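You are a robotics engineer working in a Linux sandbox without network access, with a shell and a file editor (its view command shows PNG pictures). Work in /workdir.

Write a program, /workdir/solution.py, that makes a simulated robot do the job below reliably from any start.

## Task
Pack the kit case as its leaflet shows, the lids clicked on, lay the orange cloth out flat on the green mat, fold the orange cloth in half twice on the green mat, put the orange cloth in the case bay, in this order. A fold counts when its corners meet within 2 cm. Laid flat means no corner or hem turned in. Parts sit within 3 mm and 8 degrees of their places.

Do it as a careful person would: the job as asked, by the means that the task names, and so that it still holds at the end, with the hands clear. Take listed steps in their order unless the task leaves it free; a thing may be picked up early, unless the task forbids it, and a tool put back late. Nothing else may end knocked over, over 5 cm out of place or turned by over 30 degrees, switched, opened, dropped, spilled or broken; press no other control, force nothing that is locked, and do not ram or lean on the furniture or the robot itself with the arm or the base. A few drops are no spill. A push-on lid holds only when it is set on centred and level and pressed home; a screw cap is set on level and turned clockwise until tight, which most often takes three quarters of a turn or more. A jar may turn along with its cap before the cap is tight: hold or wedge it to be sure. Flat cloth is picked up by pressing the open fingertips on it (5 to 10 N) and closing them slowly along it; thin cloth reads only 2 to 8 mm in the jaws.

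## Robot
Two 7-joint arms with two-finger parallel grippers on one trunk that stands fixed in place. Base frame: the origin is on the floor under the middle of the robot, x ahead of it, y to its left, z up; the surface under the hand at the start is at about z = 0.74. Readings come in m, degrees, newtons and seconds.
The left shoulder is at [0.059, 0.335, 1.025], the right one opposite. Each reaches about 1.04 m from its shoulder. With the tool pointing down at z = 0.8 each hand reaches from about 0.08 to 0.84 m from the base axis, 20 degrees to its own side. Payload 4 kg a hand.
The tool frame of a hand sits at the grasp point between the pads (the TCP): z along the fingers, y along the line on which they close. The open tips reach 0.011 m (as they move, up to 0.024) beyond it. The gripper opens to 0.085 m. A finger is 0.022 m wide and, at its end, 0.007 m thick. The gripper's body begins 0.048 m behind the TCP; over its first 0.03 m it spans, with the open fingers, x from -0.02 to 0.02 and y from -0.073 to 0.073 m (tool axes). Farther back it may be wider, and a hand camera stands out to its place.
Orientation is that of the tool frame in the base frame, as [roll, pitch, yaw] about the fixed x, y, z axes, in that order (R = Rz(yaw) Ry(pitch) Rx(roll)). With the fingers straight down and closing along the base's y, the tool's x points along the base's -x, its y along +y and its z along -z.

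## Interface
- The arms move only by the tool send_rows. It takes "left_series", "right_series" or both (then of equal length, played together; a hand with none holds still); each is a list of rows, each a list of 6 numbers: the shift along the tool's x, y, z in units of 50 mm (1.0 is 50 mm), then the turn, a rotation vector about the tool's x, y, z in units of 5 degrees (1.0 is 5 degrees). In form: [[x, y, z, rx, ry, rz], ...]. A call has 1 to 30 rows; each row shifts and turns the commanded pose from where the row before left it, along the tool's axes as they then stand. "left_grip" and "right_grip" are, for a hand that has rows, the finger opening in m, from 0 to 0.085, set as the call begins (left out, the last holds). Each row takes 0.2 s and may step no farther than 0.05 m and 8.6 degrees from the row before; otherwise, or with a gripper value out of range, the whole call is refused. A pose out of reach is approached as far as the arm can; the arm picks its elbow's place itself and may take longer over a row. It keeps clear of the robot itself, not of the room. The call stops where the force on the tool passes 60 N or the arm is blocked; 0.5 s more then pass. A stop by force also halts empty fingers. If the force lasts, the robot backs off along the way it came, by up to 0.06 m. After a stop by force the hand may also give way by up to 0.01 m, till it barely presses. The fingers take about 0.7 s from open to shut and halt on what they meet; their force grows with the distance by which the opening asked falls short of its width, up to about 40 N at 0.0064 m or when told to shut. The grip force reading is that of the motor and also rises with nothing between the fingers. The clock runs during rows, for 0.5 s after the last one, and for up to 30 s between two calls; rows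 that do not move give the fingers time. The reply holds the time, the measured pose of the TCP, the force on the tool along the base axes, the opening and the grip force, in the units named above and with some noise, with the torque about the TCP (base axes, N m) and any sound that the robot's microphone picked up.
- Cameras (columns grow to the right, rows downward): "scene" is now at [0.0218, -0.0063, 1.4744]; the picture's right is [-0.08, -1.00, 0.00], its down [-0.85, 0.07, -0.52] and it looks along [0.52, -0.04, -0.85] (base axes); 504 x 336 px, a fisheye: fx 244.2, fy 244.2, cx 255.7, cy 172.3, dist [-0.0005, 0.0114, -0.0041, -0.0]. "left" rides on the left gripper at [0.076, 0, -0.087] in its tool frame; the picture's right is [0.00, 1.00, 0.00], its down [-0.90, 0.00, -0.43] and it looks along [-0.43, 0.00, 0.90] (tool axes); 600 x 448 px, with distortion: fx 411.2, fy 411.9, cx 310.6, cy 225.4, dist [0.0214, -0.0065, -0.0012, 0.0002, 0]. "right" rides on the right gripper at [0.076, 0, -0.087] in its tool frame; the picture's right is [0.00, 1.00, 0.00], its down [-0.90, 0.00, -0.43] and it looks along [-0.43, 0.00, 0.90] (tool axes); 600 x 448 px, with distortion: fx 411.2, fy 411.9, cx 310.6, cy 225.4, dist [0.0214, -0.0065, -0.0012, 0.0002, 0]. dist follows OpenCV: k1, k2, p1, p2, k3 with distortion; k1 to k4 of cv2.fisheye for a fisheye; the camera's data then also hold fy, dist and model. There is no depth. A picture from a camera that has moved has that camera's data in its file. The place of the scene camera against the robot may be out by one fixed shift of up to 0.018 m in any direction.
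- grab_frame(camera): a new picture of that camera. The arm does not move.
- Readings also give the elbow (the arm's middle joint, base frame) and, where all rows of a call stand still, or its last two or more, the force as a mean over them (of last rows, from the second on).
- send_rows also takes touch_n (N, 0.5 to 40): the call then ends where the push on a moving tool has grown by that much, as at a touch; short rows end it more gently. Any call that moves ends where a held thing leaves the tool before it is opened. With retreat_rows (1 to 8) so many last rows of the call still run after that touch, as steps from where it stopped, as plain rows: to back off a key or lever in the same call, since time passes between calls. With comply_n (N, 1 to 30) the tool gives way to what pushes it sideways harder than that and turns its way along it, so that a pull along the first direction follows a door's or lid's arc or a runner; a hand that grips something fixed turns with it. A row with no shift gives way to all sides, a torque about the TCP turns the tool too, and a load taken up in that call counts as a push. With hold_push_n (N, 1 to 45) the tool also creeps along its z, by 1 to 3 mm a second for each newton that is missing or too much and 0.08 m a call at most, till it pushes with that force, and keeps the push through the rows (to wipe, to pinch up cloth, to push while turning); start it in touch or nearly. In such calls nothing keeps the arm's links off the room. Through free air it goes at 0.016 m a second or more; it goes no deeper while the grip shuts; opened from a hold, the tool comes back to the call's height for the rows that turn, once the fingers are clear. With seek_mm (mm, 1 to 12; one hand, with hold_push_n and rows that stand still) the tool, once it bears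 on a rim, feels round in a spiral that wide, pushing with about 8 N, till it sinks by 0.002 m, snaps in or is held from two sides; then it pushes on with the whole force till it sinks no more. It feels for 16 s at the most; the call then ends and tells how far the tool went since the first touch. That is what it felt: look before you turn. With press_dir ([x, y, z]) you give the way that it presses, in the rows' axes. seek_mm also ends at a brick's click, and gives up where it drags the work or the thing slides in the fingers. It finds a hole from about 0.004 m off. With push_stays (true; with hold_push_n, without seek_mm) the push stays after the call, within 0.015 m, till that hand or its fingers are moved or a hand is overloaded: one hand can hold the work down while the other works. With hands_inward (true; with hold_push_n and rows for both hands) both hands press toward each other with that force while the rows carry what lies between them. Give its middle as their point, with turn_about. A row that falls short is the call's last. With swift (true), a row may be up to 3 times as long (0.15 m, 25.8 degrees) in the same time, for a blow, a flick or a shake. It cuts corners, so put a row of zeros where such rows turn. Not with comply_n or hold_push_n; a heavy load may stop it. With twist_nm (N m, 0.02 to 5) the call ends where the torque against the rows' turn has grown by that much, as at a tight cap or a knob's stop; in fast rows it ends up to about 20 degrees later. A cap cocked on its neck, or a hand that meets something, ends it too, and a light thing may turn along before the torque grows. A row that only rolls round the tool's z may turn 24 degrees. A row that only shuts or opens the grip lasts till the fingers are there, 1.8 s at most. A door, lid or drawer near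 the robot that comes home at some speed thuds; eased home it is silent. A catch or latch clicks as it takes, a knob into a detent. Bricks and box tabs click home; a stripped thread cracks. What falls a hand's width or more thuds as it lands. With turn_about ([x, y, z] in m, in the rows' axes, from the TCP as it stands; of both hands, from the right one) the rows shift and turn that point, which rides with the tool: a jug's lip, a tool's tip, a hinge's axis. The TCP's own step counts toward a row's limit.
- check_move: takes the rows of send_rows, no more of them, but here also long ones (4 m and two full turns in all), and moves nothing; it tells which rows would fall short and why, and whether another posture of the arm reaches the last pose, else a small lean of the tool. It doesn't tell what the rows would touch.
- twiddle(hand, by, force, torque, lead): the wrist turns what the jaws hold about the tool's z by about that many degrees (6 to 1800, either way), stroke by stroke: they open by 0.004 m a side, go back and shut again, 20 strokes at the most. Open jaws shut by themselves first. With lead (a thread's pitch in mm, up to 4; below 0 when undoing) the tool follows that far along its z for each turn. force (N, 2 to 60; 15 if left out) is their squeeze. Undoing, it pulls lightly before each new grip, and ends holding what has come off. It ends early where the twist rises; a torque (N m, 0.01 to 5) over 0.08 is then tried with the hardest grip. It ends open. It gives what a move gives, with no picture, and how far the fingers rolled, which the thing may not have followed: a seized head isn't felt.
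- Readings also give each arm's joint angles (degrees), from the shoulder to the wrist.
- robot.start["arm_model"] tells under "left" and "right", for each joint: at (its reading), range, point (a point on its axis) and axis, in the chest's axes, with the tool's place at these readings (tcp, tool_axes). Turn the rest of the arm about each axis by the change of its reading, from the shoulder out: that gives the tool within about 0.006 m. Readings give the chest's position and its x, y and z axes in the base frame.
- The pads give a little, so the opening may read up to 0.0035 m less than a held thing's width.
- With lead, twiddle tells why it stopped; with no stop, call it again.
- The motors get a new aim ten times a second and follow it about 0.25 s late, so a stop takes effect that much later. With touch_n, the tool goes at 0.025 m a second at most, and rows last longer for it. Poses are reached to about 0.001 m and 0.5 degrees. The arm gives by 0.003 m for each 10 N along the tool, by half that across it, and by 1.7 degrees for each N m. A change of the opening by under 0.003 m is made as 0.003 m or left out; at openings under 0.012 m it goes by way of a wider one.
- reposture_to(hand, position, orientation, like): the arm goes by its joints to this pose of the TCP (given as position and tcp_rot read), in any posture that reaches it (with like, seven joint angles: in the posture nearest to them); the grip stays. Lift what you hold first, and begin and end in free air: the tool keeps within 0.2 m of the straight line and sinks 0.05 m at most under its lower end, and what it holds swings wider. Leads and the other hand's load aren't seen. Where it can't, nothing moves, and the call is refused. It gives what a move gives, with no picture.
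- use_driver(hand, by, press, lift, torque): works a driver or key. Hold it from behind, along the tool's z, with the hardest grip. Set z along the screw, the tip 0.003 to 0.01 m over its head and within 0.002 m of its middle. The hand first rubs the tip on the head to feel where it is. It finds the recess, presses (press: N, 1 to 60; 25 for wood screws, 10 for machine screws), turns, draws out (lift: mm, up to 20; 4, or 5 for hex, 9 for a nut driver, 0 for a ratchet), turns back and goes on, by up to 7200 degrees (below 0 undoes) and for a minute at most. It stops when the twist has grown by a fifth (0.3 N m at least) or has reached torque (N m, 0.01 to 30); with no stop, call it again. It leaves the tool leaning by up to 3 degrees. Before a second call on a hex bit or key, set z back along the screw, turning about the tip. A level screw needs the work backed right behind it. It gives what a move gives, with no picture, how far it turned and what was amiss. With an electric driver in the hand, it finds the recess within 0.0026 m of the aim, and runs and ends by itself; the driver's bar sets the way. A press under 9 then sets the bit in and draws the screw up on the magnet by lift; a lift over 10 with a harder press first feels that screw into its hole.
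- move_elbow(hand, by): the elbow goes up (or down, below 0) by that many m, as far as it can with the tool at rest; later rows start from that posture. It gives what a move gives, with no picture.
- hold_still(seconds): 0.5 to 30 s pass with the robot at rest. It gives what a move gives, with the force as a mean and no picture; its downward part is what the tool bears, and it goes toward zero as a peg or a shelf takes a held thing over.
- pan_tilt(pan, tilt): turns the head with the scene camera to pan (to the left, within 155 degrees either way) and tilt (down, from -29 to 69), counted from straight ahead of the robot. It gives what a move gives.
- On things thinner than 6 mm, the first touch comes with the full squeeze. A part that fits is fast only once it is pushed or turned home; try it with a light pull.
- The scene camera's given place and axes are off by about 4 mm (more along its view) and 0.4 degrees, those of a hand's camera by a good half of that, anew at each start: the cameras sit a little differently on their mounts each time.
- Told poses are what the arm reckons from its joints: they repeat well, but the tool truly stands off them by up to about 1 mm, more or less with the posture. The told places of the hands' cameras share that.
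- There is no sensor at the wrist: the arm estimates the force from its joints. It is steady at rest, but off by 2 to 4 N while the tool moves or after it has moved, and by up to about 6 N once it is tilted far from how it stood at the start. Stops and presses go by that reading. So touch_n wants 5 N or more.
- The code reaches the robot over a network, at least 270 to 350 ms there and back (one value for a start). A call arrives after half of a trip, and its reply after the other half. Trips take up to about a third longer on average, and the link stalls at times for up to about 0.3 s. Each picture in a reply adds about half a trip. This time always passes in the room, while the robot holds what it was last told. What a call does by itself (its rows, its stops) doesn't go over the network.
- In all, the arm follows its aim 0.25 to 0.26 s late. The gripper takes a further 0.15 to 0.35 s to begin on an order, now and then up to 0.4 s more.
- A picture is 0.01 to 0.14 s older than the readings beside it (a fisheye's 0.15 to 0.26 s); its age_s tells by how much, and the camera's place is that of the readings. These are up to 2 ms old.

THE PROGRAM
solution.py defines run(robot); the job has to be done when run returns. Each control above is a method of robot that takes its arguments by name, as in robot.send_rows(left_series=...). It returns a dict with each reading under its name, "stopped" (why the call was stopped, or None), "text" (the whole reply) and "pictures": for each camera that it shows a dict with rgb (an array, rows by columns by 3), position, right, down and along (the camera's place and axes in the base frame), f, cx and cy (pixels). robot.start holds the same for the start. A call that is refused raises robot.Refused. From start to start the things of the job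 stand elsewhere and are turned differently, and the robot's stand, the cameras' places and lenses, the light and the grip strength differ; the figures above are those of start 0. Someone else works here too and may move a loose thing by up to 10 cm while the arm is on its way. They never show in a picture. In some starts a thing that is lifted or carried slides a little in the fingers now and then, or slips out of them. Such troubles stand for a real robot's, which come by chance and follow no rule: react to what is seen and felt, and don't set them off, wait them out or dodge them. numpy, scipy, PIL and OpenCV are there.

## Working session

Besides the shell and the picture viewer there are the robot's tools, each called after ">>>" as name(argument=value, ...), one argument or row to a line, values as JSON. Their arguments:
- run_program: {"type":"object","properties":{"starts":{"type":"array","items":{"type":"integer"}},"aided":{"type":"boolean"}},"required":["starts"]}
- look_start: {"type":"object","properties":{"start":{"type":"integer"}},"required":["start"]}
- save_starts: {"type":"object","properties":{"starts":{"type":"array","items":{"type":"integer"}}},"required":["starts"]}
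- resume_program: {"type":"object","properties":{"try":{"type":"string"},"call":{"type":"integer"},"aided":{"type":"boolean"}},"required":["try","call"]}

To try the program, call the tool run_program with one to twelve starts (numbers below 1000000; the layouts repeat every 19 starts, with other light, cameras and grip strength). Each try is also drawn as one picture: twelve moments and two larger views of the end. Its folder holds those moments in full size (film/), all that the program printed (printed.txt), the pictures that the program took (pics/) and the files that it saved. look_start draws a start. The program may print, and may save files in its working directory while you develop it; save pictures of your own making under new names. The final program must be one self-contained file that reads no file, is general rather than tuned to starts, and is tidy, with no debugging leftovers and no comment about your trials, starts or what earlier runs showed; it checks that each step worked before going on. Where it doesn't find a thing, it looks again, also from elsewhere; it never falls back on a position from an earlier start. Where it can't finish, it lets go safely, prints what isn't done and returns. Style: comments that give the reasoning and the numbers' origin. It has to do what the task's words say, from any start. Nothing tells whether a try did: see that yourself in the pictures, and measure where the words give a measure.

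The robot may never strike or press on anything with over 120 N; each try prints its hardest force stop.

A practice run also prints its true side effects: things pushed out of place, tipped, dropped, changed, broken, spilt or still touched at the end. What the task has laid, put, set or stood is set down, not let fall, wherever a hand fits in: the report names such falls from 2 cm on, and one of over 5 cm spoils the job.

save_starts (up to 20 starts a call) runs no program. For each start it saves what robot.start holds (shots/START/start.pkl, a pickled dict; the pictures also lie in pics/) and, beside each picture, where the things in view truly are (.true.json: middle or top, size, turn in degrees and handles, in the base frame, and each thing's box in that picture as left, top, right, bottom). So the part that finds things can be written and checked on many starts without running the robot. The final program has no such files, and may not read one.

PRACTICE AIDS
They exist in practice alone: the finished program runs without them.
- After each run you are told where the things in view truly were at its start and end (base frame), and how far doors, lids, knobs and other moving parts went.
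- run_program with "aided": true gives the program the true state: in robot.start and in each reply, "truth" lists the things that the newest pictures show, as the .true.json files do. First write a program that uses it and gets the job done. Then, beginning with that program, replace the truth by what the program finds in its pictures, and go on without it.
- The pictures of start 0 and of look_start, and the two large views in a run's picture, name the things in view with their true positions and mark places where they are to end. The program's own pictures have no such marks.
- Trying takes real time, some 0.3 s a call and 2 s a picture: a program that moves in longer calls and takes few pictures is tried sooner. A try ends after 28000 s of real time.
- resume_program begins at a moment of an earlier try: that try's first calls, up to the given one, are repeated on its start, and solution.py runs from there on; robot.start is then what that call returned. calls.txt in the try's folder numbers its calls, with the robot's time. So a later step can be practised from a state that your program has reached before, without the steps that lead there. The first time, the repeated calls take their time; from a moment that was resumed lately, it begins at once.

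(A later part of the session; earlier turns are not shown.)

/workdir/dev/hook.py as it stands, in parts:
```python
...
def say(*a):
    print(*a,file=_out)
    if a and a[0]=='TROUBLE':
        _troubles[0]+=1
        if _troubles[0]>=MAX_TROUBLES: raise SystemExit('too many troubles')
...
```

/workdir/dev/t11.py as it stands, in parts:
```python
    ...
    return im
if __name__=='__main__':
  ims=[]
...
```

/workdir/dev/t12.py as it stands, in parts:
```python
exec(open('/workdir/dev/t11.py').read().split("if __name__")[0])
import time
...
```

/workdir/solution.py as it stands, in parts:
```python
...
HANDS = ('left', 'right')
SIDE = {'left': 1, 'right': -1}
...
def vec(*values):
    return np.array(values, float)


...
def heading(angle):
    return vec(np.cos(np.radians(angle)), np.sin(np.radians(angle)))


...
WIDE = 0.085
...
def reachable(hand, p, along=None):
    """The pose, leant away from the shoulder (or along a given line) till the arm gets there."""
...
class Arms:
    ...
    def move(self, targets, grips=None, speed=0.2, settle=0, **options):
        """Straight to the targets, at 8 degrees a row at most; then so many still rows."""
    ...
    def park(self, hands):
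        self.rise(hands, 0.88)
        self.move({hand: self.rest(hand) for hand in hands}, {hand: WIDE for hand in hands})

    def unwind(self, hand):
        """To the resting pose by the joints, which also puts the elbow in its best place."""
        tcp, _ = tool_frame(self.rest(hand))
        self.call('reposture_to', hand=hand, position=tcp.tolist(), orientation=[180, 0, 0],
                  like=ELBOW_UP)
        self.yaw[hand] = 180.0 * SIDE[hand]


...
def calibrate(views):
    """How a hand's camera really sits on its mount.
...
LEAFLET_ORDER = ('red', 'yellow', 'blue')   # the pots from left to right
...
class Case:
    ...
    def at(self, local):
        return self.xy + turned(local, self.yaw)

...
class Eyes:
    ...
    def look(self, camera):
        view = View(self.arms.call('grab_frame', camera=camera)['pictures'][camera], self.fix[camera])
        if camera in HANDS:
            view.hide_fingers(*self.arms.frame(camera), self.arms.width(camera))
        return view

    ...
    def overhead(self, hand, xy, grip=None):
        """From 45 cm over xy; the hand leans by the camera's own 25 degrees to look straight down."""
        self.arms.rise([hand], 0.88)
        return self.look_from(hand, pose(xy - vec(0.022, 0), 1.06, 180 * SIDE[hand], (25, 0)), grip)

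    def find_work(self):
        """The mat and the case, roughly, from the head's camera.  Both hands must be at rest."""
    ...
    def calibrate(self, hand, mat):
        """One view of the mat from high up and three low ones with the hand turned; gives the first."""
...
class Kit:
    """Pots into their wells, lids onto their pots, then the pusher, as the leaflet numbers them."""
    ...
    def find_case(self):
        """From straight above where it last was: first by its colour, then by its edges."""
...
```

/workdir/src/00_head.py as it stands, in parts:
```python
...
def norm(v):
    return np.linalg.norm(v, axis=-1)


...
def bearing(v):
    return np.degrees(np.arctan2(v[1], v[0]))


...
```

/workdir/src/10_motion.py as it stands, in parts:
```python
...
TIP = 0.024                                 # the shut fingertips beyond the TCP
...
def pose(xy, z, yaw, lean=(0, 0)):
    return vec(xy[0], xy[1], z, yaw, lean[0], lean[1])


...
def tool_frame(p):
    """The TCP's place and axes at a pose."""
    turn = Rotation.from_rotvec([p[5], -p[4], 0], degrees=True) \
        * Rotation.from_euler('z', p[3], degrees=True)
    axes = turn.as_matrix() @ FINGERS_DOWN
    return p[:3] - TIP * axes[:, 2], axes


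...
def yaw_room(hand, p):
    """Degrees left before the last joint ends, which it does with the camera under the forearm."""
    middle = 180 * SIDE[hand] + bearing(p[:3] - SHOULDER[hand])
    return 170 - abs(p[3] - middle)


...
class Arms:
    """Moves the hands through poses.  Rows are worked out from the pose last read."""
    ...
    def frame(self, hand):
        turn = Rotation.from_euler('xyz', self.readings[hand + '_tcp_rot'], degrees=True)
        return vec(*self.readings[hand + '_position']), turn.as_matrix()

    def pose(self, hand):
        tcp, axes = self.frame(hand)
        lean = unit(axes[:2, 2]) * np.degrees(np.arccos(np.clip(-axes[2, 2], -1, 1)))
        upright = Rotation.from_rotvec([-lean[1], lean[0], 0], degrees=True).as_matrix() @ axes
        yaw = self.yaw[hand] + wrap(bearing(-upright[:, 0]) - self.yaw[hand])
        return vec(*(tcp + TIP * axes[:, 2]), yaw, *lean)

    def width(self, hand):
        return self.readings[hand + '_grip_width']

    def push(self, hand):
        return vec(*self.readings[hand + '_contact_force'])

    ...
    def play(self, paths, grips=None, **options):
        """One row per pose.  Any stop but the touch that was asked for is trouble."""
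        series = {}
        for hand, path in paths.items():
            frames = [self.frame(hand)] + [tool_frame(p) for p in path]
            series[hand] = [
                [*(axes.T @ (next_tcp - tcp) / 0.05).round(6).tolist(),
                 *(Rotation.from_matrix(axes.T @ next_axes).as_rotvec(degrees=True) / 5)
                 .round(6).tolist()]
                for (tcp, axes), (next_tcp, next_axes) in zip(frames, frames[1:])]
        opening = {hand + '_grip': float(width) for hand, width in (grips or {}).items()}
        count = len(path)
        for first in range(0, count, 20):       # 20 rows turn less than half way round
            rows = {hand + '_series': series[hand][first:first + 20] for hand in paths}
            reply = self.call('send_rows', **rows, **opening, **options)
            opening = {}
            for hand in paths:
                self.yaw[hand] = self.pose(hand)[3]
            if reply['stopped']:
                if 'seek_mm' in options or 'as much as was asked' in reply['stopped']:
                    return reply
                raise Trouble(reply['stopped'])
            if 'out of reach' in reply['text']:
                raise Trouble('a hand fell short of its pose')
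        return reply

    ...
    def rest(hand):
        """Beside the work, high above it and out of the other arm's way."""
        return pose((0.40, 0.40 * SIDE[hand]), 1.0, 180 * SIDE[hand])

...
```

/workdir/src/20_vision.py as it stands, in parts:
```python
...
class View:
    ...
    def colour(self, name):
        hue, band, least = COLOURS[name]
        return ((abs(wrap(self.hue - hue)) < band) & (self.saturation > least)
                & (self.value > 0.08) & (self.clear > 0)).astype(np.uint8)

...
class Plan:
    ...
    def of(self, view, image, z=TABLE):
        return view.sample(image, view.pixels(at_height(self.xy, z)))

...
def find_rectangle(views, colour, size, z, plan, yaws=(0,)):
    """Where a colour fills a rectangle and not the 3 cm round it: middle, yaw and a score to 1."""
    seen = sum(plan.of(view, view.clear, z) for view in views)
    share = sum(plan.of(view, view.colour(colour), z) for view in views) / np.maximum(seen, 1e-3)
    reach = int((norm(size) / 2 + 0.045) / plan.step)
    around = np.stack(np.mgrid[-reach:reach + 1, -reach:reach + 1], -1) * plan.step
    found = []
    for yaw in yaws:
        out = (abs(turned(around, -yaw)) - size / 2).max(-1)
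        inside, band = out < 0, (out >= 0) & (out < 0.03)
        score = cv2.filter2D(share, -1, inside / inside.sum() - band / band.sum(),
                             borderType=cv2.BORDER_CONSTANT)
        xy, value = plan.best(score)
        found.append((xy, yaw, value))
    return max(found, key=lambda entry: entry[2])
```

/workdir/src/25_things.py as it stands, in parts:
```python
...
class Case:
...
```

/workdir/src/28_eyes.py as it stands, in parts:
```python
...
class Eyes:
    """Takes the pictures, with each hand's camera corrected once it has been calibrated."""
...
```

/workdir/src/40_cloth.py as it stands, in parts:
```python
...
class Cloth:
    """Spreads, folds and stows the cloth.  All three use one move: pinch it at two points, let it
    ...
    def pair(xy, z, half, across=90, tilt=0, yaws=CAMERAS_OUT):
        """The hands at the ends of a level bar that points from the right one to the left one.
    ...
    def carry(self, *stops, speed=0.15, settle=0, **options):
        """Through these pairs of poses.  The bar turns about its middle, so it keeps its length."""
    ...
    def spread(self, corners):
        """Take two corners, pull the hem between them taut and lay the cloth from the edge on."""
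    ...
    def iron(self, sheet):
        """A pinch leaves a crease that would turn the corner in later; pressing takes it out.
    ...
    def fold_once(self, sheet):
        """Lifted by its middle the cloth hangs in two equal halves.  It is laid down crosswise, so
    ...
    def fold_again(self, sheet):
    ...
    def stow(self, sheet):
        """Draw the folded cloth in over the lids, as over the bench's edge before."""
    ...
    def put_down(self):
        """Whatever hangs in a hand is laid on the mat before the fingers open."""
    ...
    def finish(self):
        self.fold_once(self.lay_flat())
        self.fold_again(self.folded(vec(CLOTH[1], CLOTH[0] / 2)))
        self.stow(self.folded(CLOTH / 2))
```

```bash
cd /workdir; python3 - <<'E'
s=open('src/20_vision.py').read()
s=s.replace('''    share = sum(plan.of(view, view.colour(colour), z) for view in views) / np.maximum(seen, 1e-3)
''','''    votes = sum(plan.of(view, view.colour(colour), z) for view in views) - seen / 2
    share = votes / np.maximum(seen, 1)
''')
open('src/20_vision.py','w').write(s)
E
python3 dev/t12.py | grep ' mat '
cat > dev/mock.py <<'E'
exec(open('/workdir/dev/t11.py').read().split("if __name__")[0])
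class Mock:
    class Refused(Exception): pass
    def __init__(s,verbose=False):
        s.F={h:tool_frame(Arms.rest(h)) for h in HANDS}; s.w={h:.085 for h in HANDS}; s.t=0; s.n=0; s.start=s.read(); s.verbose=verbose; s.paths=[]
    def read(s,stopped=None):
        r={'stopped':stopped,'text':'','clock':s.t}
        for h in HANDS:
            r[h+'_position']=s.F[h][0]; r[h+'_tcp_rot']=Rotation.from_matrix(s.F[h][1]).as_euler('xyz',degrees=True); r[h+'_grip_width']=max(s.w[h],.002); r[h+'_contact_force']=[0,0,0]
        return r
    def send_rows(s,**a):
        s.n+=1; stopped=None; N=max(len(a.get(h+'_series',[])) for h in HANDS); assert 1<=N<=30
        for h in HANDS:
            if h+'_grip' in a: s.w[h]=a[h+'_grip']; assert h+'_series' in a
        for k in range(N):
            for h in HANDS:
                if h+'_series' not in a: continue
                r=np.array(a[h+'_series'][k]); assert norm(r[:3])<=1 and norm(r[3:])*5<=8.6,(h,r)
                p,R=s.F[h]; s.F[h]=(p+R@r[:3]*.05,R@Rotation.from_rotvec(r[3:]*5,degrees=True).as_matrix())
                if 'touch_n' in a and (s.F[h][0]+TIP*s.F[h][1][:,2])[2]<.7415: stopped='as much as was asked'
            if 'touch_n' in a and len([h for h in HANDS if h+'_series' in a])==2 and norm(s.F['left'][0]-s.F['right'][0])>.25: stopped='as much as was asked'
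            s.t+=.2; s.paths.append(dict(s.F))
            if stopped: break
        s.t+=.85
        return s.read(stopped)
def fake(mat,verbose=True):
    m=Mock(); arms=Arms(m); arms.yaw={h:180.*SIDE[h] for h in HANDS}; eyes=Eyes(arms); eyes.look=lambda c:None
    play=arms.play
    def p(paths,*a,**k):
        r=play(paths,*a,**k)
        if verbose: print(m.n,round(m.t),len(next(iter(paths.values()))),*[h[0]+' %.3f %.3f %.3f %.0f %.0f %.0f'%tuple(arms.pose(h))+' r%.0f'%yaw_room(h,arms.pose(h)) for h in paths],k or '')
        return r
    arms.play=p
    return m,Cloth(arms,eyes,vec(*mat),Case(vec(*mat)+(.06,.365),0))
if __name__=='__main__':
    mat=vec(.535,-.265); m,c=fake(mat)
    class O:
        def corners(s): return list(cs.values())
    c.outline=lambda *a:O()
    cs={'left':Corner(mat+(.03,.06),-60,.9,0),'right':Corner(mat+(.1,-.06),110,.9,0)}
    c.spread(cs); S=Sheet(vec(c.edge+.215,mat[1]+.01),1.,CLOTH,0); print('iron'); c.iron(S); print('f1'); c.fold_once(S)
    print('f2'); c.fold_again(Sheet(vec(c.edge+.18,mat[1]+.05),bearing(mat)+25,vec(.253,.1755),0)); print('stow'); c.stow(Sheet(vec(c.edge+.15,mat[1]+.06),-89,CLOTH/2,0)); c.put_down()
E
python3 dev/mock.py
```

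```text
022_start1 mat [-0.002  0.001] 0.57 [-0.037  0.001] 0
022_start10 mat [-0.003 -0.001] 0.55 [-0.038 -0.001] 0
026_start20 mat [ 0.003 -0.003] 0.57 [-0.014  0.007] 0
026_start22 mat [0.001 0.001] 0.6 [0.009 0.009] 0
026_start24 mat [ 0.004 -0.001] 0.61 [-0.009 -0.004] 0
026_start26 mat [ 0.003 -0.   ] 0.59 [ 0.02 -0.  ] 0
027_start27 mat [0.001 0.003] 0.6 [-0.006 -0.005] 0
027_start29 mat [ 0.    -0.002] 0.62 [-0.003 -0.007] 0
027_start32 mat [0.    0.002] 0.62 [ 0.005 -0.008] 0
1 3 9 r 0.631 -0.315 0.810 -160 0 -0 r152 
CORNER right [ 0.635 -0.325] 110 0.9
2 4 3 r 0.631 -0.315 0.758 -160 0 -0 r152 
3 6 6 r 0.631 -0.315 0.739 -160 0 -0 r152 {'touch_n': 5}
4 7 2 r 0.631 -0.315 0.739 -160 0 -0 r152 {'hold_push_n': 7}
5 8 2 r 0.631 -0.315 0.739 -160 0 -0 r152 
6 10 2 r 0.631 -0.315 0.754 -160 0 -0 r152 
GRIP [0.002]
7 11 4 r 0.668 -0.376 0.755 -160 0 -0 r146 
8 16 19 l 0.580 -0.231 0.810 150 10 -6 r153 
CORNER left [ 0.565 -0.205] -60 0.9
9 17 3 l 0.580 -0.231 0.758 150 9 -5 r153 
10 19 6 l 0.580 -0.231 0.739 150 9 -5 r153 {'touch_n': 5}
11 20 2 l 0.580 -0.231 0.739 150 9 -5 r153 {'hold_push_n': 7}
12 21 2 l 0.580 -0.231 0.739 150 9 -5 r153 
13 23 2 l 0.580 -0.231 0.754 150 9 -5 r153 
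GRIP [0.002]
15 29 21 l 0.410 -0.173 1.106 270 -0 -10 r25 r 0.410 -0.337 1.106 -270 -0 10 r80 
16 32 45 l 0.410 -0.131 1.106 270 -0 -10 r27 r 0.410 -0.379 1.106 -270 -0 10 r87 {'touch_n': 5}
SPAN 0.246 [0.002, 0.002]
17 34 6 l 0.250 -0.132 1.106 270 -0 -8 r12 r 0.250 -0.378 1.106 -270 -0 8 r93 
18 38 14 l 0.325 -0.132 0.778 270 -0 -8 r20 r 0.325 -0.378 0.778 -270 -0 8 r89 
19 42 14 l 0.656 -0.132 0.765 270 3 -10 r42 r 0.656 -0.378 0.765 -270 -0 8 r84 
20 43 3 l 0.671 -0.132 0.746 270 6 -9 r43 r 0.671 -0.378 0.746 -270 -0 5 r84 
21 44 2 l 0.671 -0.132 0.746 270 6 -9 r43 r 0.671 -0.378 0.746 -270 -0 5 r84 
22 46 4 l 0.681 -0.132 0.821 270 8 -11 r43 r 0.681 -0.378 0.821 -270 -0 5 r84 
iron
23 49 9 l 0.354 -0.157 0.786 226 0 0 r65 r 0.357 -0.358 0.786 -224 -0 0 r130 
24 50 4 l 0.354 -0.157 0.746 226 0 0 r65 r 0.357 -0.358 0.746 -224 0 0 r130 
25 52 4 l 0.336 -0.140 0.746 226 0 0 r64 r 0.340 -0.376 0.746 -224 0 0 r134 
26 55 12 l 0.336 -0.140 0.746 226 0 0 r64 r 0.340 -0.376 0.746 -224 0 0 r134 {'hold_push_n': 25}
27 57 3 l 0.336 -0.140 0.790 226 0 0 r64 r 0.340 -0.376 0.790 -224 0 0 r134 
28 60 13 l 0.653 -0.152 0.788 136 8 -6 r165 r 0.656 -0.353 0.786 -134 0 0 r122 
29 62 4 l 0.653 -0.152 0.748 136 8 -6 r165 r 0.656 -0.353 0.746 -134 0 0 r122 
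30 63 4 l 0.670 -0.134 0.748 136 8 -6 r164 r 0.674 -0.370 0.746 -134 0 0 r121 
31 67 12 l 0.670 -0.134 0.748 136 8 -6 r164 r 0.674 -0.370 0.746 -134 0 0 r121 {'hold_push_n': 25}
32 68 3 l 0.670 -0.134 0.790 136 9 -7 r164 r 0.674 -0.370 0.790 -134 0 0 r121 
f1
33 73 19 l 0.502 -0.110 0.900 271 -0 -0 r34 r 0.508 -0.400 0.900 -89 0 0 r71 
34 74 3 l 0.503 -0.145 0.800 271 -0 0 r32 r 0.507 -0.365 0.800 -89 0 0 r75 
35 75 2 l 0.503 -0.145 0.758 271 -0 0 r32 r 0.507 -0.365 0.758 -89 0 0 r75 
36 77 6 l 0.503 -0.145 0.739 271 -0 0 r32 {'touch_n': 5}
37 79 6 r 0.507 -0.365 0.739 -89 0 0 r75 {'touch_n': 5}
38 80 2 l 0.503 -0.145 0.739 271 -0 0 r32 r 0.507 -0.365 0.739 -89 0 0 r75 {'hold_push_n': 7}
39 81 2 l 0.503 -0.145 0.739 271 -0 0 r32 r 0.507 -0.365 0.739 -89 0 0 r75 
40 82 2 l 0.503 -0.145 0.754 271 -0 0 r32 r 0.507 -0.365 0.754 -89 0 0 r75 
GRIP [0.002, 0.002]
42 90 28 l 0.577 -0.375 0.946 179 21 -28 r117 r 0.356 -0.370 0.946 -181 0 0 r165 
43 95 20 l 0.583 -0.130 0.750 179 -0 0 r130 r 0.362 -0.125 0.750 -181 0 0 r134 
44 96 2 l 0.583 -0.130 0.750 179 -0 0 r130 r 0.362 -0.125 0.750 -181 0 0 r134 
45 97 4 l 0.583 -0.120 0.825 179 -0 0 r130 r 0.362 -0.115 0.825 -181 0 0 r133 
f2
46 101 13 l 0.472 -0.112 0.900 269 -0 -10 r34 r 0.468 -0.318 0.900 -271 0 10 r76 
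47 102 3 l 0.472 -0.147 0.800 269 -0 -10 r32 r 0.468 -0.283 0.800 -271 0 10 r71 
48 104 2 l 0.472 -0.147 0.758 269 -0 -10 r32 r 0.468 -0.283 0.758 -271 0 10 r71 
49 105 6 l 0.472 -0.147 0.739 269 -0 -10 r32 {'touch_n': 5}
50 107 6 r 0.468 -0.283 0.739 -271 0 10 r71 {'touch_n': 5}
51 108 2 l 0.472 -0.147 0.739 269 -0 -10 r32 r 0.468 -0.283 0.739 -271 0 10 r71 {'hold_push_n': 7}
52 109 2 l 0.472 -0.147 0.739 269 -0 -10 r32 r 0.468 -0.283 0.739 -271 0 10 r71 
53 111 2 l 0.472 -0.147 0.754 269 -0 -10 r32 r 0.468 -0.283 0.754 -271 0 10 r71 
GRIP [0.002, 0.002]
54 113 5 l 0.472 -0.147 0.897 269 -0 -10 r32 r 0.468 -0.283 0.897 -271 0 10 r71 
55 115 8 l 0.250 -0.137 0.882 270 0 -10 r12 r 0.250 -0.273 0.881 -270 0 10 r62 
56 117 7 l 0.325 -0.137 0.778 270 0 -10 r19 r 0.325 -0.273 0.778 -270 -0 10 r67 
57 119 7 l 0.485 -0.137 0.765 270 0 -10 r32 r 0.485 -0.273 0.765 -270 -0 10 r72 
58 121 2 l 0.500 -0.137 0.753 270 0 -10 r33 r 0.500 -0.273 0.753 -270 0 10 r72 
59 122 2 l 0.500 -0.137 0.753 270 0 -10 r33 r 0.500 -0.273 0.753 -270 0 10 r72 
60 124 4 l 0.510 -0.137 0.828 270 0 -10 r34 r 0.510 -0.273 0.828 -270 0 10 r72 
stow
61 125 2 l 0.487 -0.096 0.900 271 0 -10 r34 r 0.491 -0.312 0.900 -269 -0 10 r78 
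62 126 3 l 0.488 -0.136 0.800 271 -2 -6 r31 r 0.490 -0.272 0.800 -269 -2 6 r73 
63 128 2 l 0.488 -0.136 0.758 271 -2 -6 r31 r 0.490 -0.272 0.758 -269 -2 6 r73 
64 129 6 l 0.488 -0.136 0.739 271 -2 -6 r31 {'touch_n': 5}
65 131 6 r 0.490 -0.272 0.739 -269 -2 6 r73 {'touch_n': 5}
66 132 3 l 0.488 -0.136 0.739 271 -2 -6 r31 r 0.490 -0.272 0.739 -269 -2 6 r73 {'hold_push_n': 7}
67 133 1 l 0.484 -0.136 0.739 271 -2 -6 r31 r 0.486 -0.272 0.739 -269 -2 6 r73 
68 134 1 l 0.480 -0.137 0.739 271 -2 -6 r31 r 0.482 -0.272 0.739 -269 -2 6 r73 
69 135 1 l 0.476 -0.137 0.739 271 -2 -6 r30 r 0.478 -0.272 0.739 -269 -2 6 r72 
70 137 1 l 0.472 -0.137 0.739 271 -2 -6 r30 r 0.474 -0.272 0.739 -269 -2 6 r72 
71 138 1 l 0.468 -0.137 0.739 271 -2 -6 r30 r 0.470 -0.272 0.739 -269 -2 6 r72 
72 139 2 l 0.468 -0.137 0.754 271 -2 -6 r30 r 0.470 -0.272 0.754 -269 -2 6 r72 
GRIP [0.002, 0.002]
73 141 6 l 0.488 -0.136 0.930 271 0 -6 r31 r 0.490 -0.272 0.930 -269 -0 6 r73 
74 144 10 l 0.450 0.156 0.930 270 -0 -6 r55 r 0.450 0.020 0.930 -270 0 6 r38 
75 147 11 l 0.555 0.156 0.815 270 0 -6 r60 r 0.555 0.020 0.815 -270 0 6 r44 
76 150 12 l 0.662 0.156 0.757 270 0 -6 r63 r 0.662 0.020 0.757 -270 0 6 r49 
77 151 2 l 0.662 0.156 0.757 270 0 -6 r63 r 0.662 0.020 0.757 -270 0 6 r49 
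78 153 4 l 0.672 0.156 0.832 270 0 -6 r64 r 0.672 0.020 0.832 -270 0 6 r50 
79 154 2 l 0.672 0.156 0.832 270 0 -6 r64 r 0.672 0.020 0.832 -270 0 6 r50 
80 156 4 l 0.682 0.156 0.907 270 0 -6 r64 r 0.682 0.020 0.907 -270 3 8 r50 
```

```bash
cd /workdir; cat > dev/y5.py <<'E'
def dry(robot):
    arms=Arms(robot); eyes=Eyes(arms)
    for h in HANDS: arms.unwind(h)
    eyes.look('scene'); mat=vec(*TRUTH['green mat']['top'][:2]); case=Case(vec(*TRUTH['kit case']['centre'][:2]),0)
    c=Cloth(arms,eyes,mat,case); e=c.edge; y=mat[1]+.01; yaws={'left': 270, 'right': -90}; turn=bearing(mat)+25; way=heading(turn+90); end=vec(e+.18,mat[1]+.05)+way*.0875
    arms.move({h:reachable(h,p) for h,p in c.pair(vec(e+.12,y),1.0,.15).items()},{h:0 for h in HANDS})
    steps=[c.pair(vec(e+.12,y),1.106,.1,tilt=10),c.pair(vec(e-.04,y),1.106,.1,tilt=8),c.pair(vec(e-.04,y),1.106,.125,tilt=8),c.pair(vec(e-.04,y),1.106,.21,tilt=8),c.pair(vec(e-.04,y),.85,.21,tilt=8),c.pair(vec(e-.04,y),.85,.125,tilt=8),
      c.pair(vec(e-.04,y+.05),.88,NARROW,tilt=10),c.pair(vec(e-.04,y+.05),.80,NARROW,tilt=10),c.pair(vec(e-.04,y+.05),.88,NARROW,tilt=10),c.pair(vec(e+.18,y+.04),.85,NARROW,turn+90,tilt=10),c.pair(vec(e+.2,y),.95,.15),
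      c.pair(vec(e+.2,y),.95,.15,90,0,{'left':270,'right':-180}),c.pair(vec(e+.2,y),.95,.11,90,0,yaws),c.pair(end-way*.245,.945,.11,turn,0,yaws),c.pair(end,.85,.11,turn,0,yaws),c.pair(vec(e+.2,y),.95,.15),
      c.pair(case.at(vec(-.145,-.012)),.93,NARROW,tilt=6),c.pair(case.at(vec(.067,-.012)),.83,NARROW,tilt=6)]
    for k,s in enumerate(steps):
        try: c.carry(s,speed=.24)
        except Trouble as t: say('FAIL',k,t)
def run(robot):
    if robot.start['clock']<1: return dry(robot)
    arms=Arms(robot); eyes=Eyes(arms)
    for h in HANDS: arms.unwind(h)
    mat,case,view=eyes.find_work()
    mat=eyes.calibrate('right',mat); say('FIX',eyes.fix['right'],'MAT',mat)
    kit=Kit(arms,eyes,case,LEAFLET_ORDER); kit.find_case()
    c=Cloth(arms,eyes,mat,kit.case)
    try: c.finish()
    except Trouble as t: say('END TROUBLE',t); return
    arms.park(['right']); eyes.overhead('left',kit.case.xy,WIDE); arms.park(['left'])
E
cat src/*.py dev/hook.py dev/y5.py > solution.py; cat dev/log.sh
```

```text
#!/bin/bash
# dev/log.sh [run-dir] [grep pattern] [width]
cd /workdir; d=${1:-$(ls -d runs/* | tail -1)}; [ -d "$d" ] || d=$(ls -d runs/*$1* | tail -1)
sed -E "s, q [-0-9 ]+ t , t ,; s/stopped in row ([0-9]+) \((left|right) hand\): the force on the tool changed by as much as was asked[^\"]*/TOUCH/" $d/log.txt | grep -E "${2:-.}" | cut -c1-${3:-260}
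```

>>> run_program(
  starts=[6,3,10],
  aided=true,
)

```text
start 6: the program crashed; ended at 16 s after 3 calls; force stops 0; side effects: none; picture: runs/028_start6/film.png
truly, at the start (base frame, m): red parts pot middle [0.398, 0.006, 0.761], turned -145.0 degrees; yellow parts pot middle [0.391, 0.237, 0.761], turned 176.0 degrees; blue parts pot middle [0.344, 0.091, 0.761], turned 164.0 degrees; dark pusher middle [0.392, 0.162, 0.768], turned -1.0 degrees; red pot lid middle [0.389, -0.186, 0.748], turned -10.0 degrees; yellow pot lid middle [0.321, 0.017, 0.748], turned 40.0 degrees; blue pot lid middle [0.491, -0.167, 0.748], turned -27.0 degrees; orange cloth middle [0.637, -0.227, 0.763], its own corners [[0.562, -0.205, 0.741], [0.634, -0.327, 0.742], [0.649, -0.297, 0.746], [0.637, -0.131, 0.741]], 23% lying open; green mat top [0.535, -0.265, 0.74], turned -90.0 degrees; case bay top [0.621, 0.1, 0.746], turned -90.0 degrees; kit case middle [0.595, 0.1, 0.755], turned -90.0 degrees; black lock pack middle [0.495, 0.37, 0.748], turned -86.0 degrees; red lock pack middle [0.605, 0.37, 0.748], turned -93.0 degrees
truly, at the end (base frame, m): red parts pot middle [0.398, 0.006, 0.761], turned -145.0 degrees; yellow parts pot middle [0.391, 0.237, 0.761], turned 176.0 degrees; blue parts pot middle [0.344, 0.091, 0.761], turned 164.0 degrees; dark pusher middle [0.392, 0.162, 0.768], turned -1.0 degrees; red pot lid middle [0.389, -0.186, 0.748], turned -10.0 degrees; yellow pot lid middle [0.321, 0.017, 0.748], turned 40.0 degrees; blue pot lid middle [0.491, -0.167, 0.748], turned -27.0 degrees; orange cloth middle [0.637, -0.227, 0.763], its own corners [[0.562, -0.205, 0.741], [0.634, -0.327, 0.742], [0.649, -0.297, 0.746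], [0.637, -0.131, 0.741]], 23% lying open; green mat top [0.535, -0.265, 0.74], turned -90.0 degrees; case bay top [0.621, 0.1, 0.746], turned -90.0 degrees; black lock pack middle [0.495, 0.37, 0.748], turned -86.0 degrees; brown mailer right front ear middle [0.468, 0.55, 0.741], turned to -0.0 degrees (shut 90.0, open 0.0); brown mailer right inner wall middle [0.555, 0.471, 0.741], turned to 0.0 degrees (shut 90.0, open 0.0); brown mailer right wall top middle [0.555, 0.505, 0.741], turned to 0.0 degrees (shut 90.0, open 0.0); red lock pack middle [0.605, 0.37, 0.748], turned -93.0 degrees; brown mailer right outer wall middle [0.555, 0.54, 0.741], turned to -0.0 degrees (shut 90.0, open 0.0)
truly, parts that move: brown mailer right front ear turns from 90 (shut) to 0 (open) degrees: -0 at the start, -0 to -0 on the way, -0 at the end; brown mailer right inner wall turns from 90 (shut) to 0 (open) degrees: 0 at the start, 0 to 0 on the way, 0 at the end; brown mailer right wall top turns from 90 (shut) to 0 (open) degrees: 0 at the start, 0 to 0 on the way, 0 at the end; brown mailer right outer wall turns from 90 (shut) to 0 (open) degrees: -0 at the start, -0 to -0 on the way, -0 at the end
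Traceback (most recent call last):
  File "solution.py", line 1473, in run
    if robot.start['clock']<1: return dry(robot)
                                      ~~~^^^^^^^
  File "solution.py", line 1462, in dry
    eyes.look('scene'); mat=vec(*TRUTH['green mat']['top'][:2]); case=Case(vec(*TRUTH['kit case']['centre'][:2]),0)
                                                                                ~~~~~^^^^^^^^^^^^
KeyError: 'kit case'

start 3: the program ran to its end; ended at 61 s after 22 calls; force stops 0; side effects: none; picture: runs/028_start3/film.png
truly, at the start (base frame, m): red parts pot middle [0.339, 0.167, 0.761], turned -70.0 degrees; yellow parts pot middle [0.43, 0.379, 0.761], turned 84.0 degrees; blue parts pot middle [0.43, 0.289, 0.761], turned -102.0 degrees; dark pusher middle [0.52, -0.052, 0.768], turned -13.0 degrees; red pot lid middle [0.346, 0.335, 0.748], turned -114.0 degrees; yellow pot lid middle [0.427, 0.042, 0.748], turned -30.0 degrees; blue pot lid middle [0.421, 0.156, 0.748], turned -41.0 degrees; orange cloth middle [0.583, -0.162, 0.761], its own corners [[0.492, -0.139, 0.741], [0.574, -0.257, 0.741], [0.565, -0.243, 0.743], [0.627, -0.074, 0.741]], 24% lying open; green mat top [0.535, -0.115, 0.74], turned -90.0 degrees; case bay top [0.621, 0.25, 0.746], turned -90.0 degrees; kit case middle [0.595, 0.25, 0.755], turned -90.0 degrees; black lock pack middle [0.495, 0.52, 0.748], turned -86.0 degrees; red lock pack middle [0.605, 0.52, 0.748], turned -93.0 degrees; blue lock pack middle [0.715, 0.52, 0.748], turned -88.0 degrees; brown mailer right inner wall middle [0.555, 0.621, 0.741], turned to 0.0 degrees (shut 90.0, open 0.0); brown mailer right wall top middle [0.555, 0.655, 0.741], turned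 to 0.0 degrees (shut 90.0, open 0.0)
truly, at the end (base frame, m): red parts pot middle [0.339, 0.167, 0.761], turned -70.0 degrees; yellow parts pot middle [0.43, 0.379, 0.761], turned 84.0 degrees; blue parts pot middle [0.43, 0.289, 0.761], turned -102.0 degrees; dark pusher middle [0.52, -0.052, 0.768], turned -13.0 degrees; red pot lid middle [0.346, 0.335, 0.748], turned -114.0 degrees; yellow pot lid middle [0.427, 0.042, 0.748], turned -30.0 degrees; blue pot lid middle [0.421, 0.156, 0.748], turned -41.0 degrees; orange cloth middle [0.583, -0.162, 0.761], its own corners [[0.492, -0.139, 0.741], [0.574, -0.257, 0.741], [0.565, -0.243, 0.743], [0.627, -0.074, 0.741]], 24% lying open; green mat top [0.535, -0.115, 0.74], turned -90.0 degrees; case bay top [0.621, 0.25, 0.746], turned -90.0 degrees; kit case middle [0.595, 0.25, 0.755], turned -90.0 degrees; blue lock pack middle [0.715, 0.52, 0.748], turned -88.0 degrees; red lock pack middle [0.605, 0.52, 0.748], turned -93.0 degrees; kit leaflet middle [0.916, 0.085, 0.873], turned -101.0 degrees; black lock pack middle [0.495, 0.52, 0.748], turned -86.0 degrees; brown mailer right inner wall middle [0.555, 0.621, 0.741], turned to 0.0 degrees (shut 90.0, open 0.0)
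truly, parts that move: brown mailer right inner wall turns from 90 (shut) to 0 (open) degrees: 0 at the start, 0 to 0 on the way, 0 at the end; brown mailer right wall top turns from 90 (shut) to 0 (open) degrees: 0 at the start, 0 to 0 on the way, 0 at the end; brown mailer right front ear turns from 90 (shut) to 0 (open) degrees: -0 at the start, -0 to -0 on the way, -0 at the end

start 10: the program ran to its end; ended at 64 s after 22 calls; force stops 0; side effects: none; picture: runs/028_start10/film.png
truly, at the start (base frame, m): red parts pot middle [0.501, 0.344, 0.761], turned 167.0 degrees; yellow parts pot middle [0.581, 0.328, 0.761], turned -54.0 degrees; blue parts pot middle [0.531, 0.121, 0.761], turned 151.0 degrees; dark pusher middle [0.574, 0.45, 0.768], turned 124.0 degrees; red pot lid middle [0.501, 0.418, 0.748], turned 157.0 degrees; yellow pot lid middle [0.497, 0.251, 0.748], turned 17.0 degrees; blue pot lid middle [0.651, 0.46, 0.748], turned -105.0 degrees; orange cloth middle [0.694, -0.091, 0.763], its own corners [[0.611, -0.086, 0.741], [0.68, -0.179, 0.742], [0.699, -0.135, 0.758], [0.721, 0.024, 0.741]], 24% lying open; green mat top [0.685, -0.065, 0.74], turned -90.0 degrees; case bay top [0.771, 0.3, 0.746], turned -90.0 degrees; kit case middle [0.745, 0.3, 0.755], turned -90.0 degrees; black lock pack middle [0.645, 0.57, 0.748], turned -86.0 degrees
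truly, at the end (base frame, m): red parts pot middle [0.501, 0.344, 0.761], turned 167.0 degrees; yellow parts pot middle [0.581, 0.328, 0.761], turned -54.0 degrees; blue parts pot middle [0.531, 0.121, 0.761], turned 151.0 degrees; dark pusher middle [0.574, 0.45, 0.768], turned 124.0 degrees; red pot lid middle [0.501, 0.418, 0.748], turned 157.0 degrees; yellow pot lid middle [0.497, 0.251, 0.748], turned 17.0 degrees; blue pot lid middle [0.651, 0.46, 0.748], turned -105.0 degrees; orange cloth middle [0.694, -0.091, 0.763], its own corners [[0.611, -0.086, 0.741], [0.68, -0.179, 0.742], [0.699, -0.135, 0.758], [0.721, 0.024, 0.741]], 24% lying open; green mat top [0.685, -0.065, 0.74], turned -90.0 degrees; case bay top [0.771, 0.3, 0.746], turned -90.0 degrees; kit case middle [0.745, 0.3, 0.755], turned -90.0 degrees; red lock pack middle [0.755, 0.57, 0.748], turned -93.0 degrees; blue lock pack middle [0.865, 0.57, 0.748], turned -88.0 degrees; black lock pack middle [0.645, 0.57, 0.748], turned -86.0 degrees; kit leaflet middle [1.108, 0.202, 0.873], turned -93.0 degrees; brown mailer right inner wall middle [0.705, 0.671, 0.741], turned to 0.0 degrees (shut 90.0, open 0.0)
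truly, parts that move: brown mailer right inner wall turns from 90 (shut) to 0 (open) degrees: 0 at the start, 0 to 0 on the way, 0 at the end; brown mailer right wall top turns from 90 (shut) to 0 (open) degrees: 0 at the start, 0 to 0 on the way, 0 at the end
```

```bash
cd /workdir; grep -h FAIL runs/028*/log.txt | cut -c1-300; sed -i "s/case=Case(vec(\*TRUTH\['kit case'\]\['centre'\]\[:2\]),0)/case=Case(mat+(.06,.365),0)/" dev/y5.py; cat src/*.py dev/hook.py dev/y5.py > solution.py; wc -l solution.py; cut -c1-150 runs/028_start3/log.txt | sed -n 8,16p
```

```text
1482 solution.py
TRUTH kit case [0.595, 0.25, 0.755] tilt 0 yaw -90.0
1 l 0.4000 0.4002 0.9995 180 -0 0 F 1.5 -0.7 0.8 w 0.0852 0.0 q -16 7 -5 103 0 69 11 t 7.9 8 {'hand': 'left'} 
2 r 0.4000 -0.4004 0.9997 -180 0 -0 F 0.6 1.6 -1.8 w 0.0852 0.1 q -9 7 2 103 0 69 12 t 15.4 16 {'hand': 'right'} 
3 pic scene 005_scene [[0.492, -0.139, 0.741], [0.574, -0.257, 0.741], [0.565, -0.243, 0.743], [0.627, -0.074, 0.741]] 0.24 0.802
4 l 0.4119 0.0451 0.9999 270 -0 0 F -0.5 1.8 -0.2 w 0.0 23.7 q 57 21 27 85 -10 75 -119 t 19.3 24  
4 r 0.4099 -0.2547 1.0000 -270 0 -0 F -0.4 -0.9 -1.1 w 0.0 34.7 q 12 8 0 101 0 70 -102 t 19.3 24  
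5 l 0.4097 -0.0044 1.1067 270 0 -10 F -1.4 0.1 -0.9 w 0.0 24.4 q 55 18 25 70 -16 87 -120 t 20.8 26  
5 r 0.4098 -0.2054 1.1064 -270 -0 10 F 0.3 -1.3 -0.7 w 0.0 35.0 q 10 5 0 85 -10 86 -99 t 20.8 26  
6 l 0.2500 -0.0059 1.1060 270 0 -8 F 1.7 0.5 -0.8 w 0.0 23.8 q 72 3 17 87 -5 81 -144 t 22.6 29  
```

>>> run_program(
  starts=[6],
  aided=true,
)

```text
start 6: the program ran to its end; ended at 64 s after 22 calls; force stops 0; side effects: none; picture: runs/029_start6/film.png
truly, at the start (base frame, m): red parts pot middle [0.398, 0.006, 0.761], turned -145.0 degrees; yellow parts pot middle [0.391, 0.237, 0.761], turned 176.0 degrees; blue parts pot middle [0.344, 0.091, 0.761], turned 164.0 degrees; dark pusher middle [0.392, 0.162, 0.768], turned -1.0 degrees; red pot lid middle [0.389, -0.186, 0.748], turned -10.0 degrees; yellow pot lid middle [0.321, 0.017, 0.748], turned 40.0 degrees; blue pot lid middle [0.491, -0.167, 0.748], turned -27.0 degrees; orange cloth middle [0.637, -0.227, 0.763], its own corners [[0.562, -0.205, 0.741], [0.634, -0.327, 0.742], [0.649, -0.297, 0.746], [0.637, -0.131, 0.741]], 23% lying open; green mat top [0.535, -0.265, 0.74], turned -90.0 degrees; case bay top [0.621, 0.1, 0.746], turned -90.0 degrees; kit case middle [0.595, 0.1, 0.755], turned -90.0 degrees; black lock pack middle [0.495, 0.37, 0.748], turned -86.0 degrees; red lock pack middle [0.605, 0.37, 0.748], turned -93.0 degrees
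truly, at the end (base frame, m): red parts pot middle [0.398, 0.006, 0.761], turned -145.0 degrees; yellow parts pot middle [0.391, 0.237, 0.761], turned 176.0 degrees; blue parts pot middle [0.344, 0.091, 0.761], turned 164.0 degrees; dark pusher middle [0.392, 0.162, 0.768], turned -1.0 degrees; red pot lid middle [0.389, -0.186, 0.748], turned -10.0 degrees; yellow pot lid middle [0.321, 0.017, 0.748], turned 40.0 degrees; blue pot lid middle [0.491, -0.167, 0.748], turned -27.0 degrees; orange cloth middle [0.637, -0.227, 0.763], its own corners [[0.562, -0.205, 0.741], [0.634, -0.327, 0.742], [0.649, -0.297, 0.746], [0.637, -0.131, 0.741]], 23% lying open; case bay top [0.621, 0.1, 0.746], turned -90.0 degrees; kit case middle [0.595, 0.1, 0.755], turned -90.0 degrees; blue lock pack middle [0.715, 0.37, 0.748], turned -88.0 degrees; red lock pack middle [0.605, 0.37, 0.748], turned -93.0 degrees; kit leaflet middle [0.91, 0.029, 0.873], turned -100.0 degrees; black lock pack middle [0.495, 0.37, 0.748], turned -86.0 degrees; brown mailer right inner wall middle [0.555, 0.471, 0.741], turned to 0.0 degrees (shut 90.0, open 0.0); brown mailer right back ear middle [0.642, 0.55, 0.741], turned to 0.0 degrees (shut 90.0, open 0.0)
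truly, parts that move: brown mailer right front ear turns from 90 (shut) to 0 (open) degrees: -0 at the start, -0 to -0 on the way, -0 at the end; brown mailer right inner wall turns from 90 (shut) to 0 (open) degrees: 0 at the start, 0 to 0 on the way, 0 at the end; brown mailer right wall top turns from 90 (shut) to 0 (open) degrees: 0 at the start, 0 to 0 on the way, 0 at the end; brown mailer right outer wall turns from 90 (shut) to 0 (open) degrees: -0 at the start, -0 to -0 on the way, -0 at the end; brown mailer right back ear turns from 90 (shut) to 0 (open) degrees: 0 at the start, 0 to 0 on the way, 0 at the end
```

>>> resume_program(
  try="027_start20",
  call=195,
  aided=true,
)

```text
start 20: the program crashed; ended at 473 s after 49 calls; force stops 0; side effects: none; picture: runs/030_start20/film.png
truly, at the start (base frame, m): red parts pot middle [0.459, 0.237, 0.761], turned -97.0 degrees; yellow parts pot middle [0.521, 0.317, 0.761], turned -104.0 degrees; blue parts pot middle [0.539, -0.135, 0.761], turned 137.0 degrees; dark pusher middle [0.54, 0.172, 0.768], turned 139.0 degrees; red pot lid middle [0.592, 0.362, 0.748], turned -6.0 degrees; yellow pot lid middle [0.474, 0.123, 0.748], turned -111.0 degrees; blue pot lid middle [0.44, 0.338, 0.748], turned -35.0 degrees; orange cloth middle [0.678, -0.089, 0.762], its own corners [[0.574, -0.074, 0.741], [0.667, -0.186, 0.741], [0.689, -0.153, 0.741], [0.717, 0.017, 0.741]], 26% lying open; green mat top [0.635, -0.165, 0.74], turned -90.0 degrees; case bay top [0.721, 0.2, 0.746], turned -90.0 degrees; kit case middle [0.695, 0.2, 0.755], turned -90.0 degrees; black lock pack middle [0.595, 0.47, 0.748], turned -86.0 degrees; red lock pack middle [0.705, 0.47, 0.748],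 turned -93.0 degrees
truly, at the end (base frame, m): red parts pot middle [0.607, 0.285, 0.767], turned -97.0 degrees; yellow parts pot middle [0.607, 0.225, 0.767], turned -174.0 degrees; blue parts pot middle [0.607, 0.164, 0.767], turned 57.0 degrees; dark pusher middle [0.606, 0.109, 0.774], turned 59.0 degrees; red pot lid middle [0.607, 0.285, 0.79], turned -6.0 degrees; yellow pot lid middle [0.607, 0.225, 0.79], turned -112.0 degrees; blue pot lid middle [0.607, 0.164, 0.79], turned -35.0 degrees; orange cloth middle [0.621, -0.11, 0.746], its own corners [[0.502, -0.211, 0.741], [0.703, -0.287, 0.754], [0.487, -0.041, 0.741], [0.69, 0.058, 0.753]], 55% lying open; green mat top [0.635, -0.165, 0.74], turned -90.0 degrees; case bay top [0.721, 0.2, 0.746], turned -90.0 degrees; black lock pack middle [0.595, 0.47, 0.748], turned -86.0 degrees; brown mailer right front ear middle [0.568, 0.65, 0.741], turned to -0.0 degrees (shut 90.0, open 0.0); red lock pack middle [0.705, 0.47, 0.748], turned -93.0 degrees; brown mailer right inner wall middle [0.655, 0.571, 0.741], turned to 0.0 degrees (shut 90.0, open 0.0); kit case middle [0.695, 0.2, 0.755], turned -90.0 degrees; brown mailer right outer wall middle [0.655, 0.64, 0.741], turned to -0.0 degrees (shut 90.0, open 0.0)
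truly, parts that move: brown mailer right front ear turns from 90 (shut) to 0 (open) degrees: -0 at the start, -0 to -0 on the way, -0 at the end; brown mailer right inner wall turns from 90 (shut) to 0 (open) degrees: 0 at the start, 0 to 0 on the way, 0 at the end; brown mailer right wall top turns from 90 (shut) to 0 (open) degrees: 0 at the start, 0 to 0 on the way, 0 at the end; brown mailer right outer wall turns from 90 (shut) to 0 (open) degrees: -0 at the start, -0 to -0 on the way, -0 at the end
Traceback (most recent call last):
  File "solution.py", line 1480, in run
    try: c.finish()
         ~~~~~~~~^^
  File "solution.py", line 1422, in finish
    self.fold_once(self.lay_flat())
                   ~~~~~~~~~~~~~^^
  File "solution.py", line 1314, in lay_flat
    self.spread(self.choose_corners(outline, laid))
                ~~~~~~~~~~~~~~~~~~~^^^^^^^^^^^^^^^
  File "solution.py", line 1215, in choose_corners
    corners[corners.index(last)] = last._replace(score=0.5 + last.score / 2)
            ~~~~~~~~~~~~~^^^^^^
ValueError: The truth value of an array with more than one element is ambiguous. Use a.any() or a.all()
```

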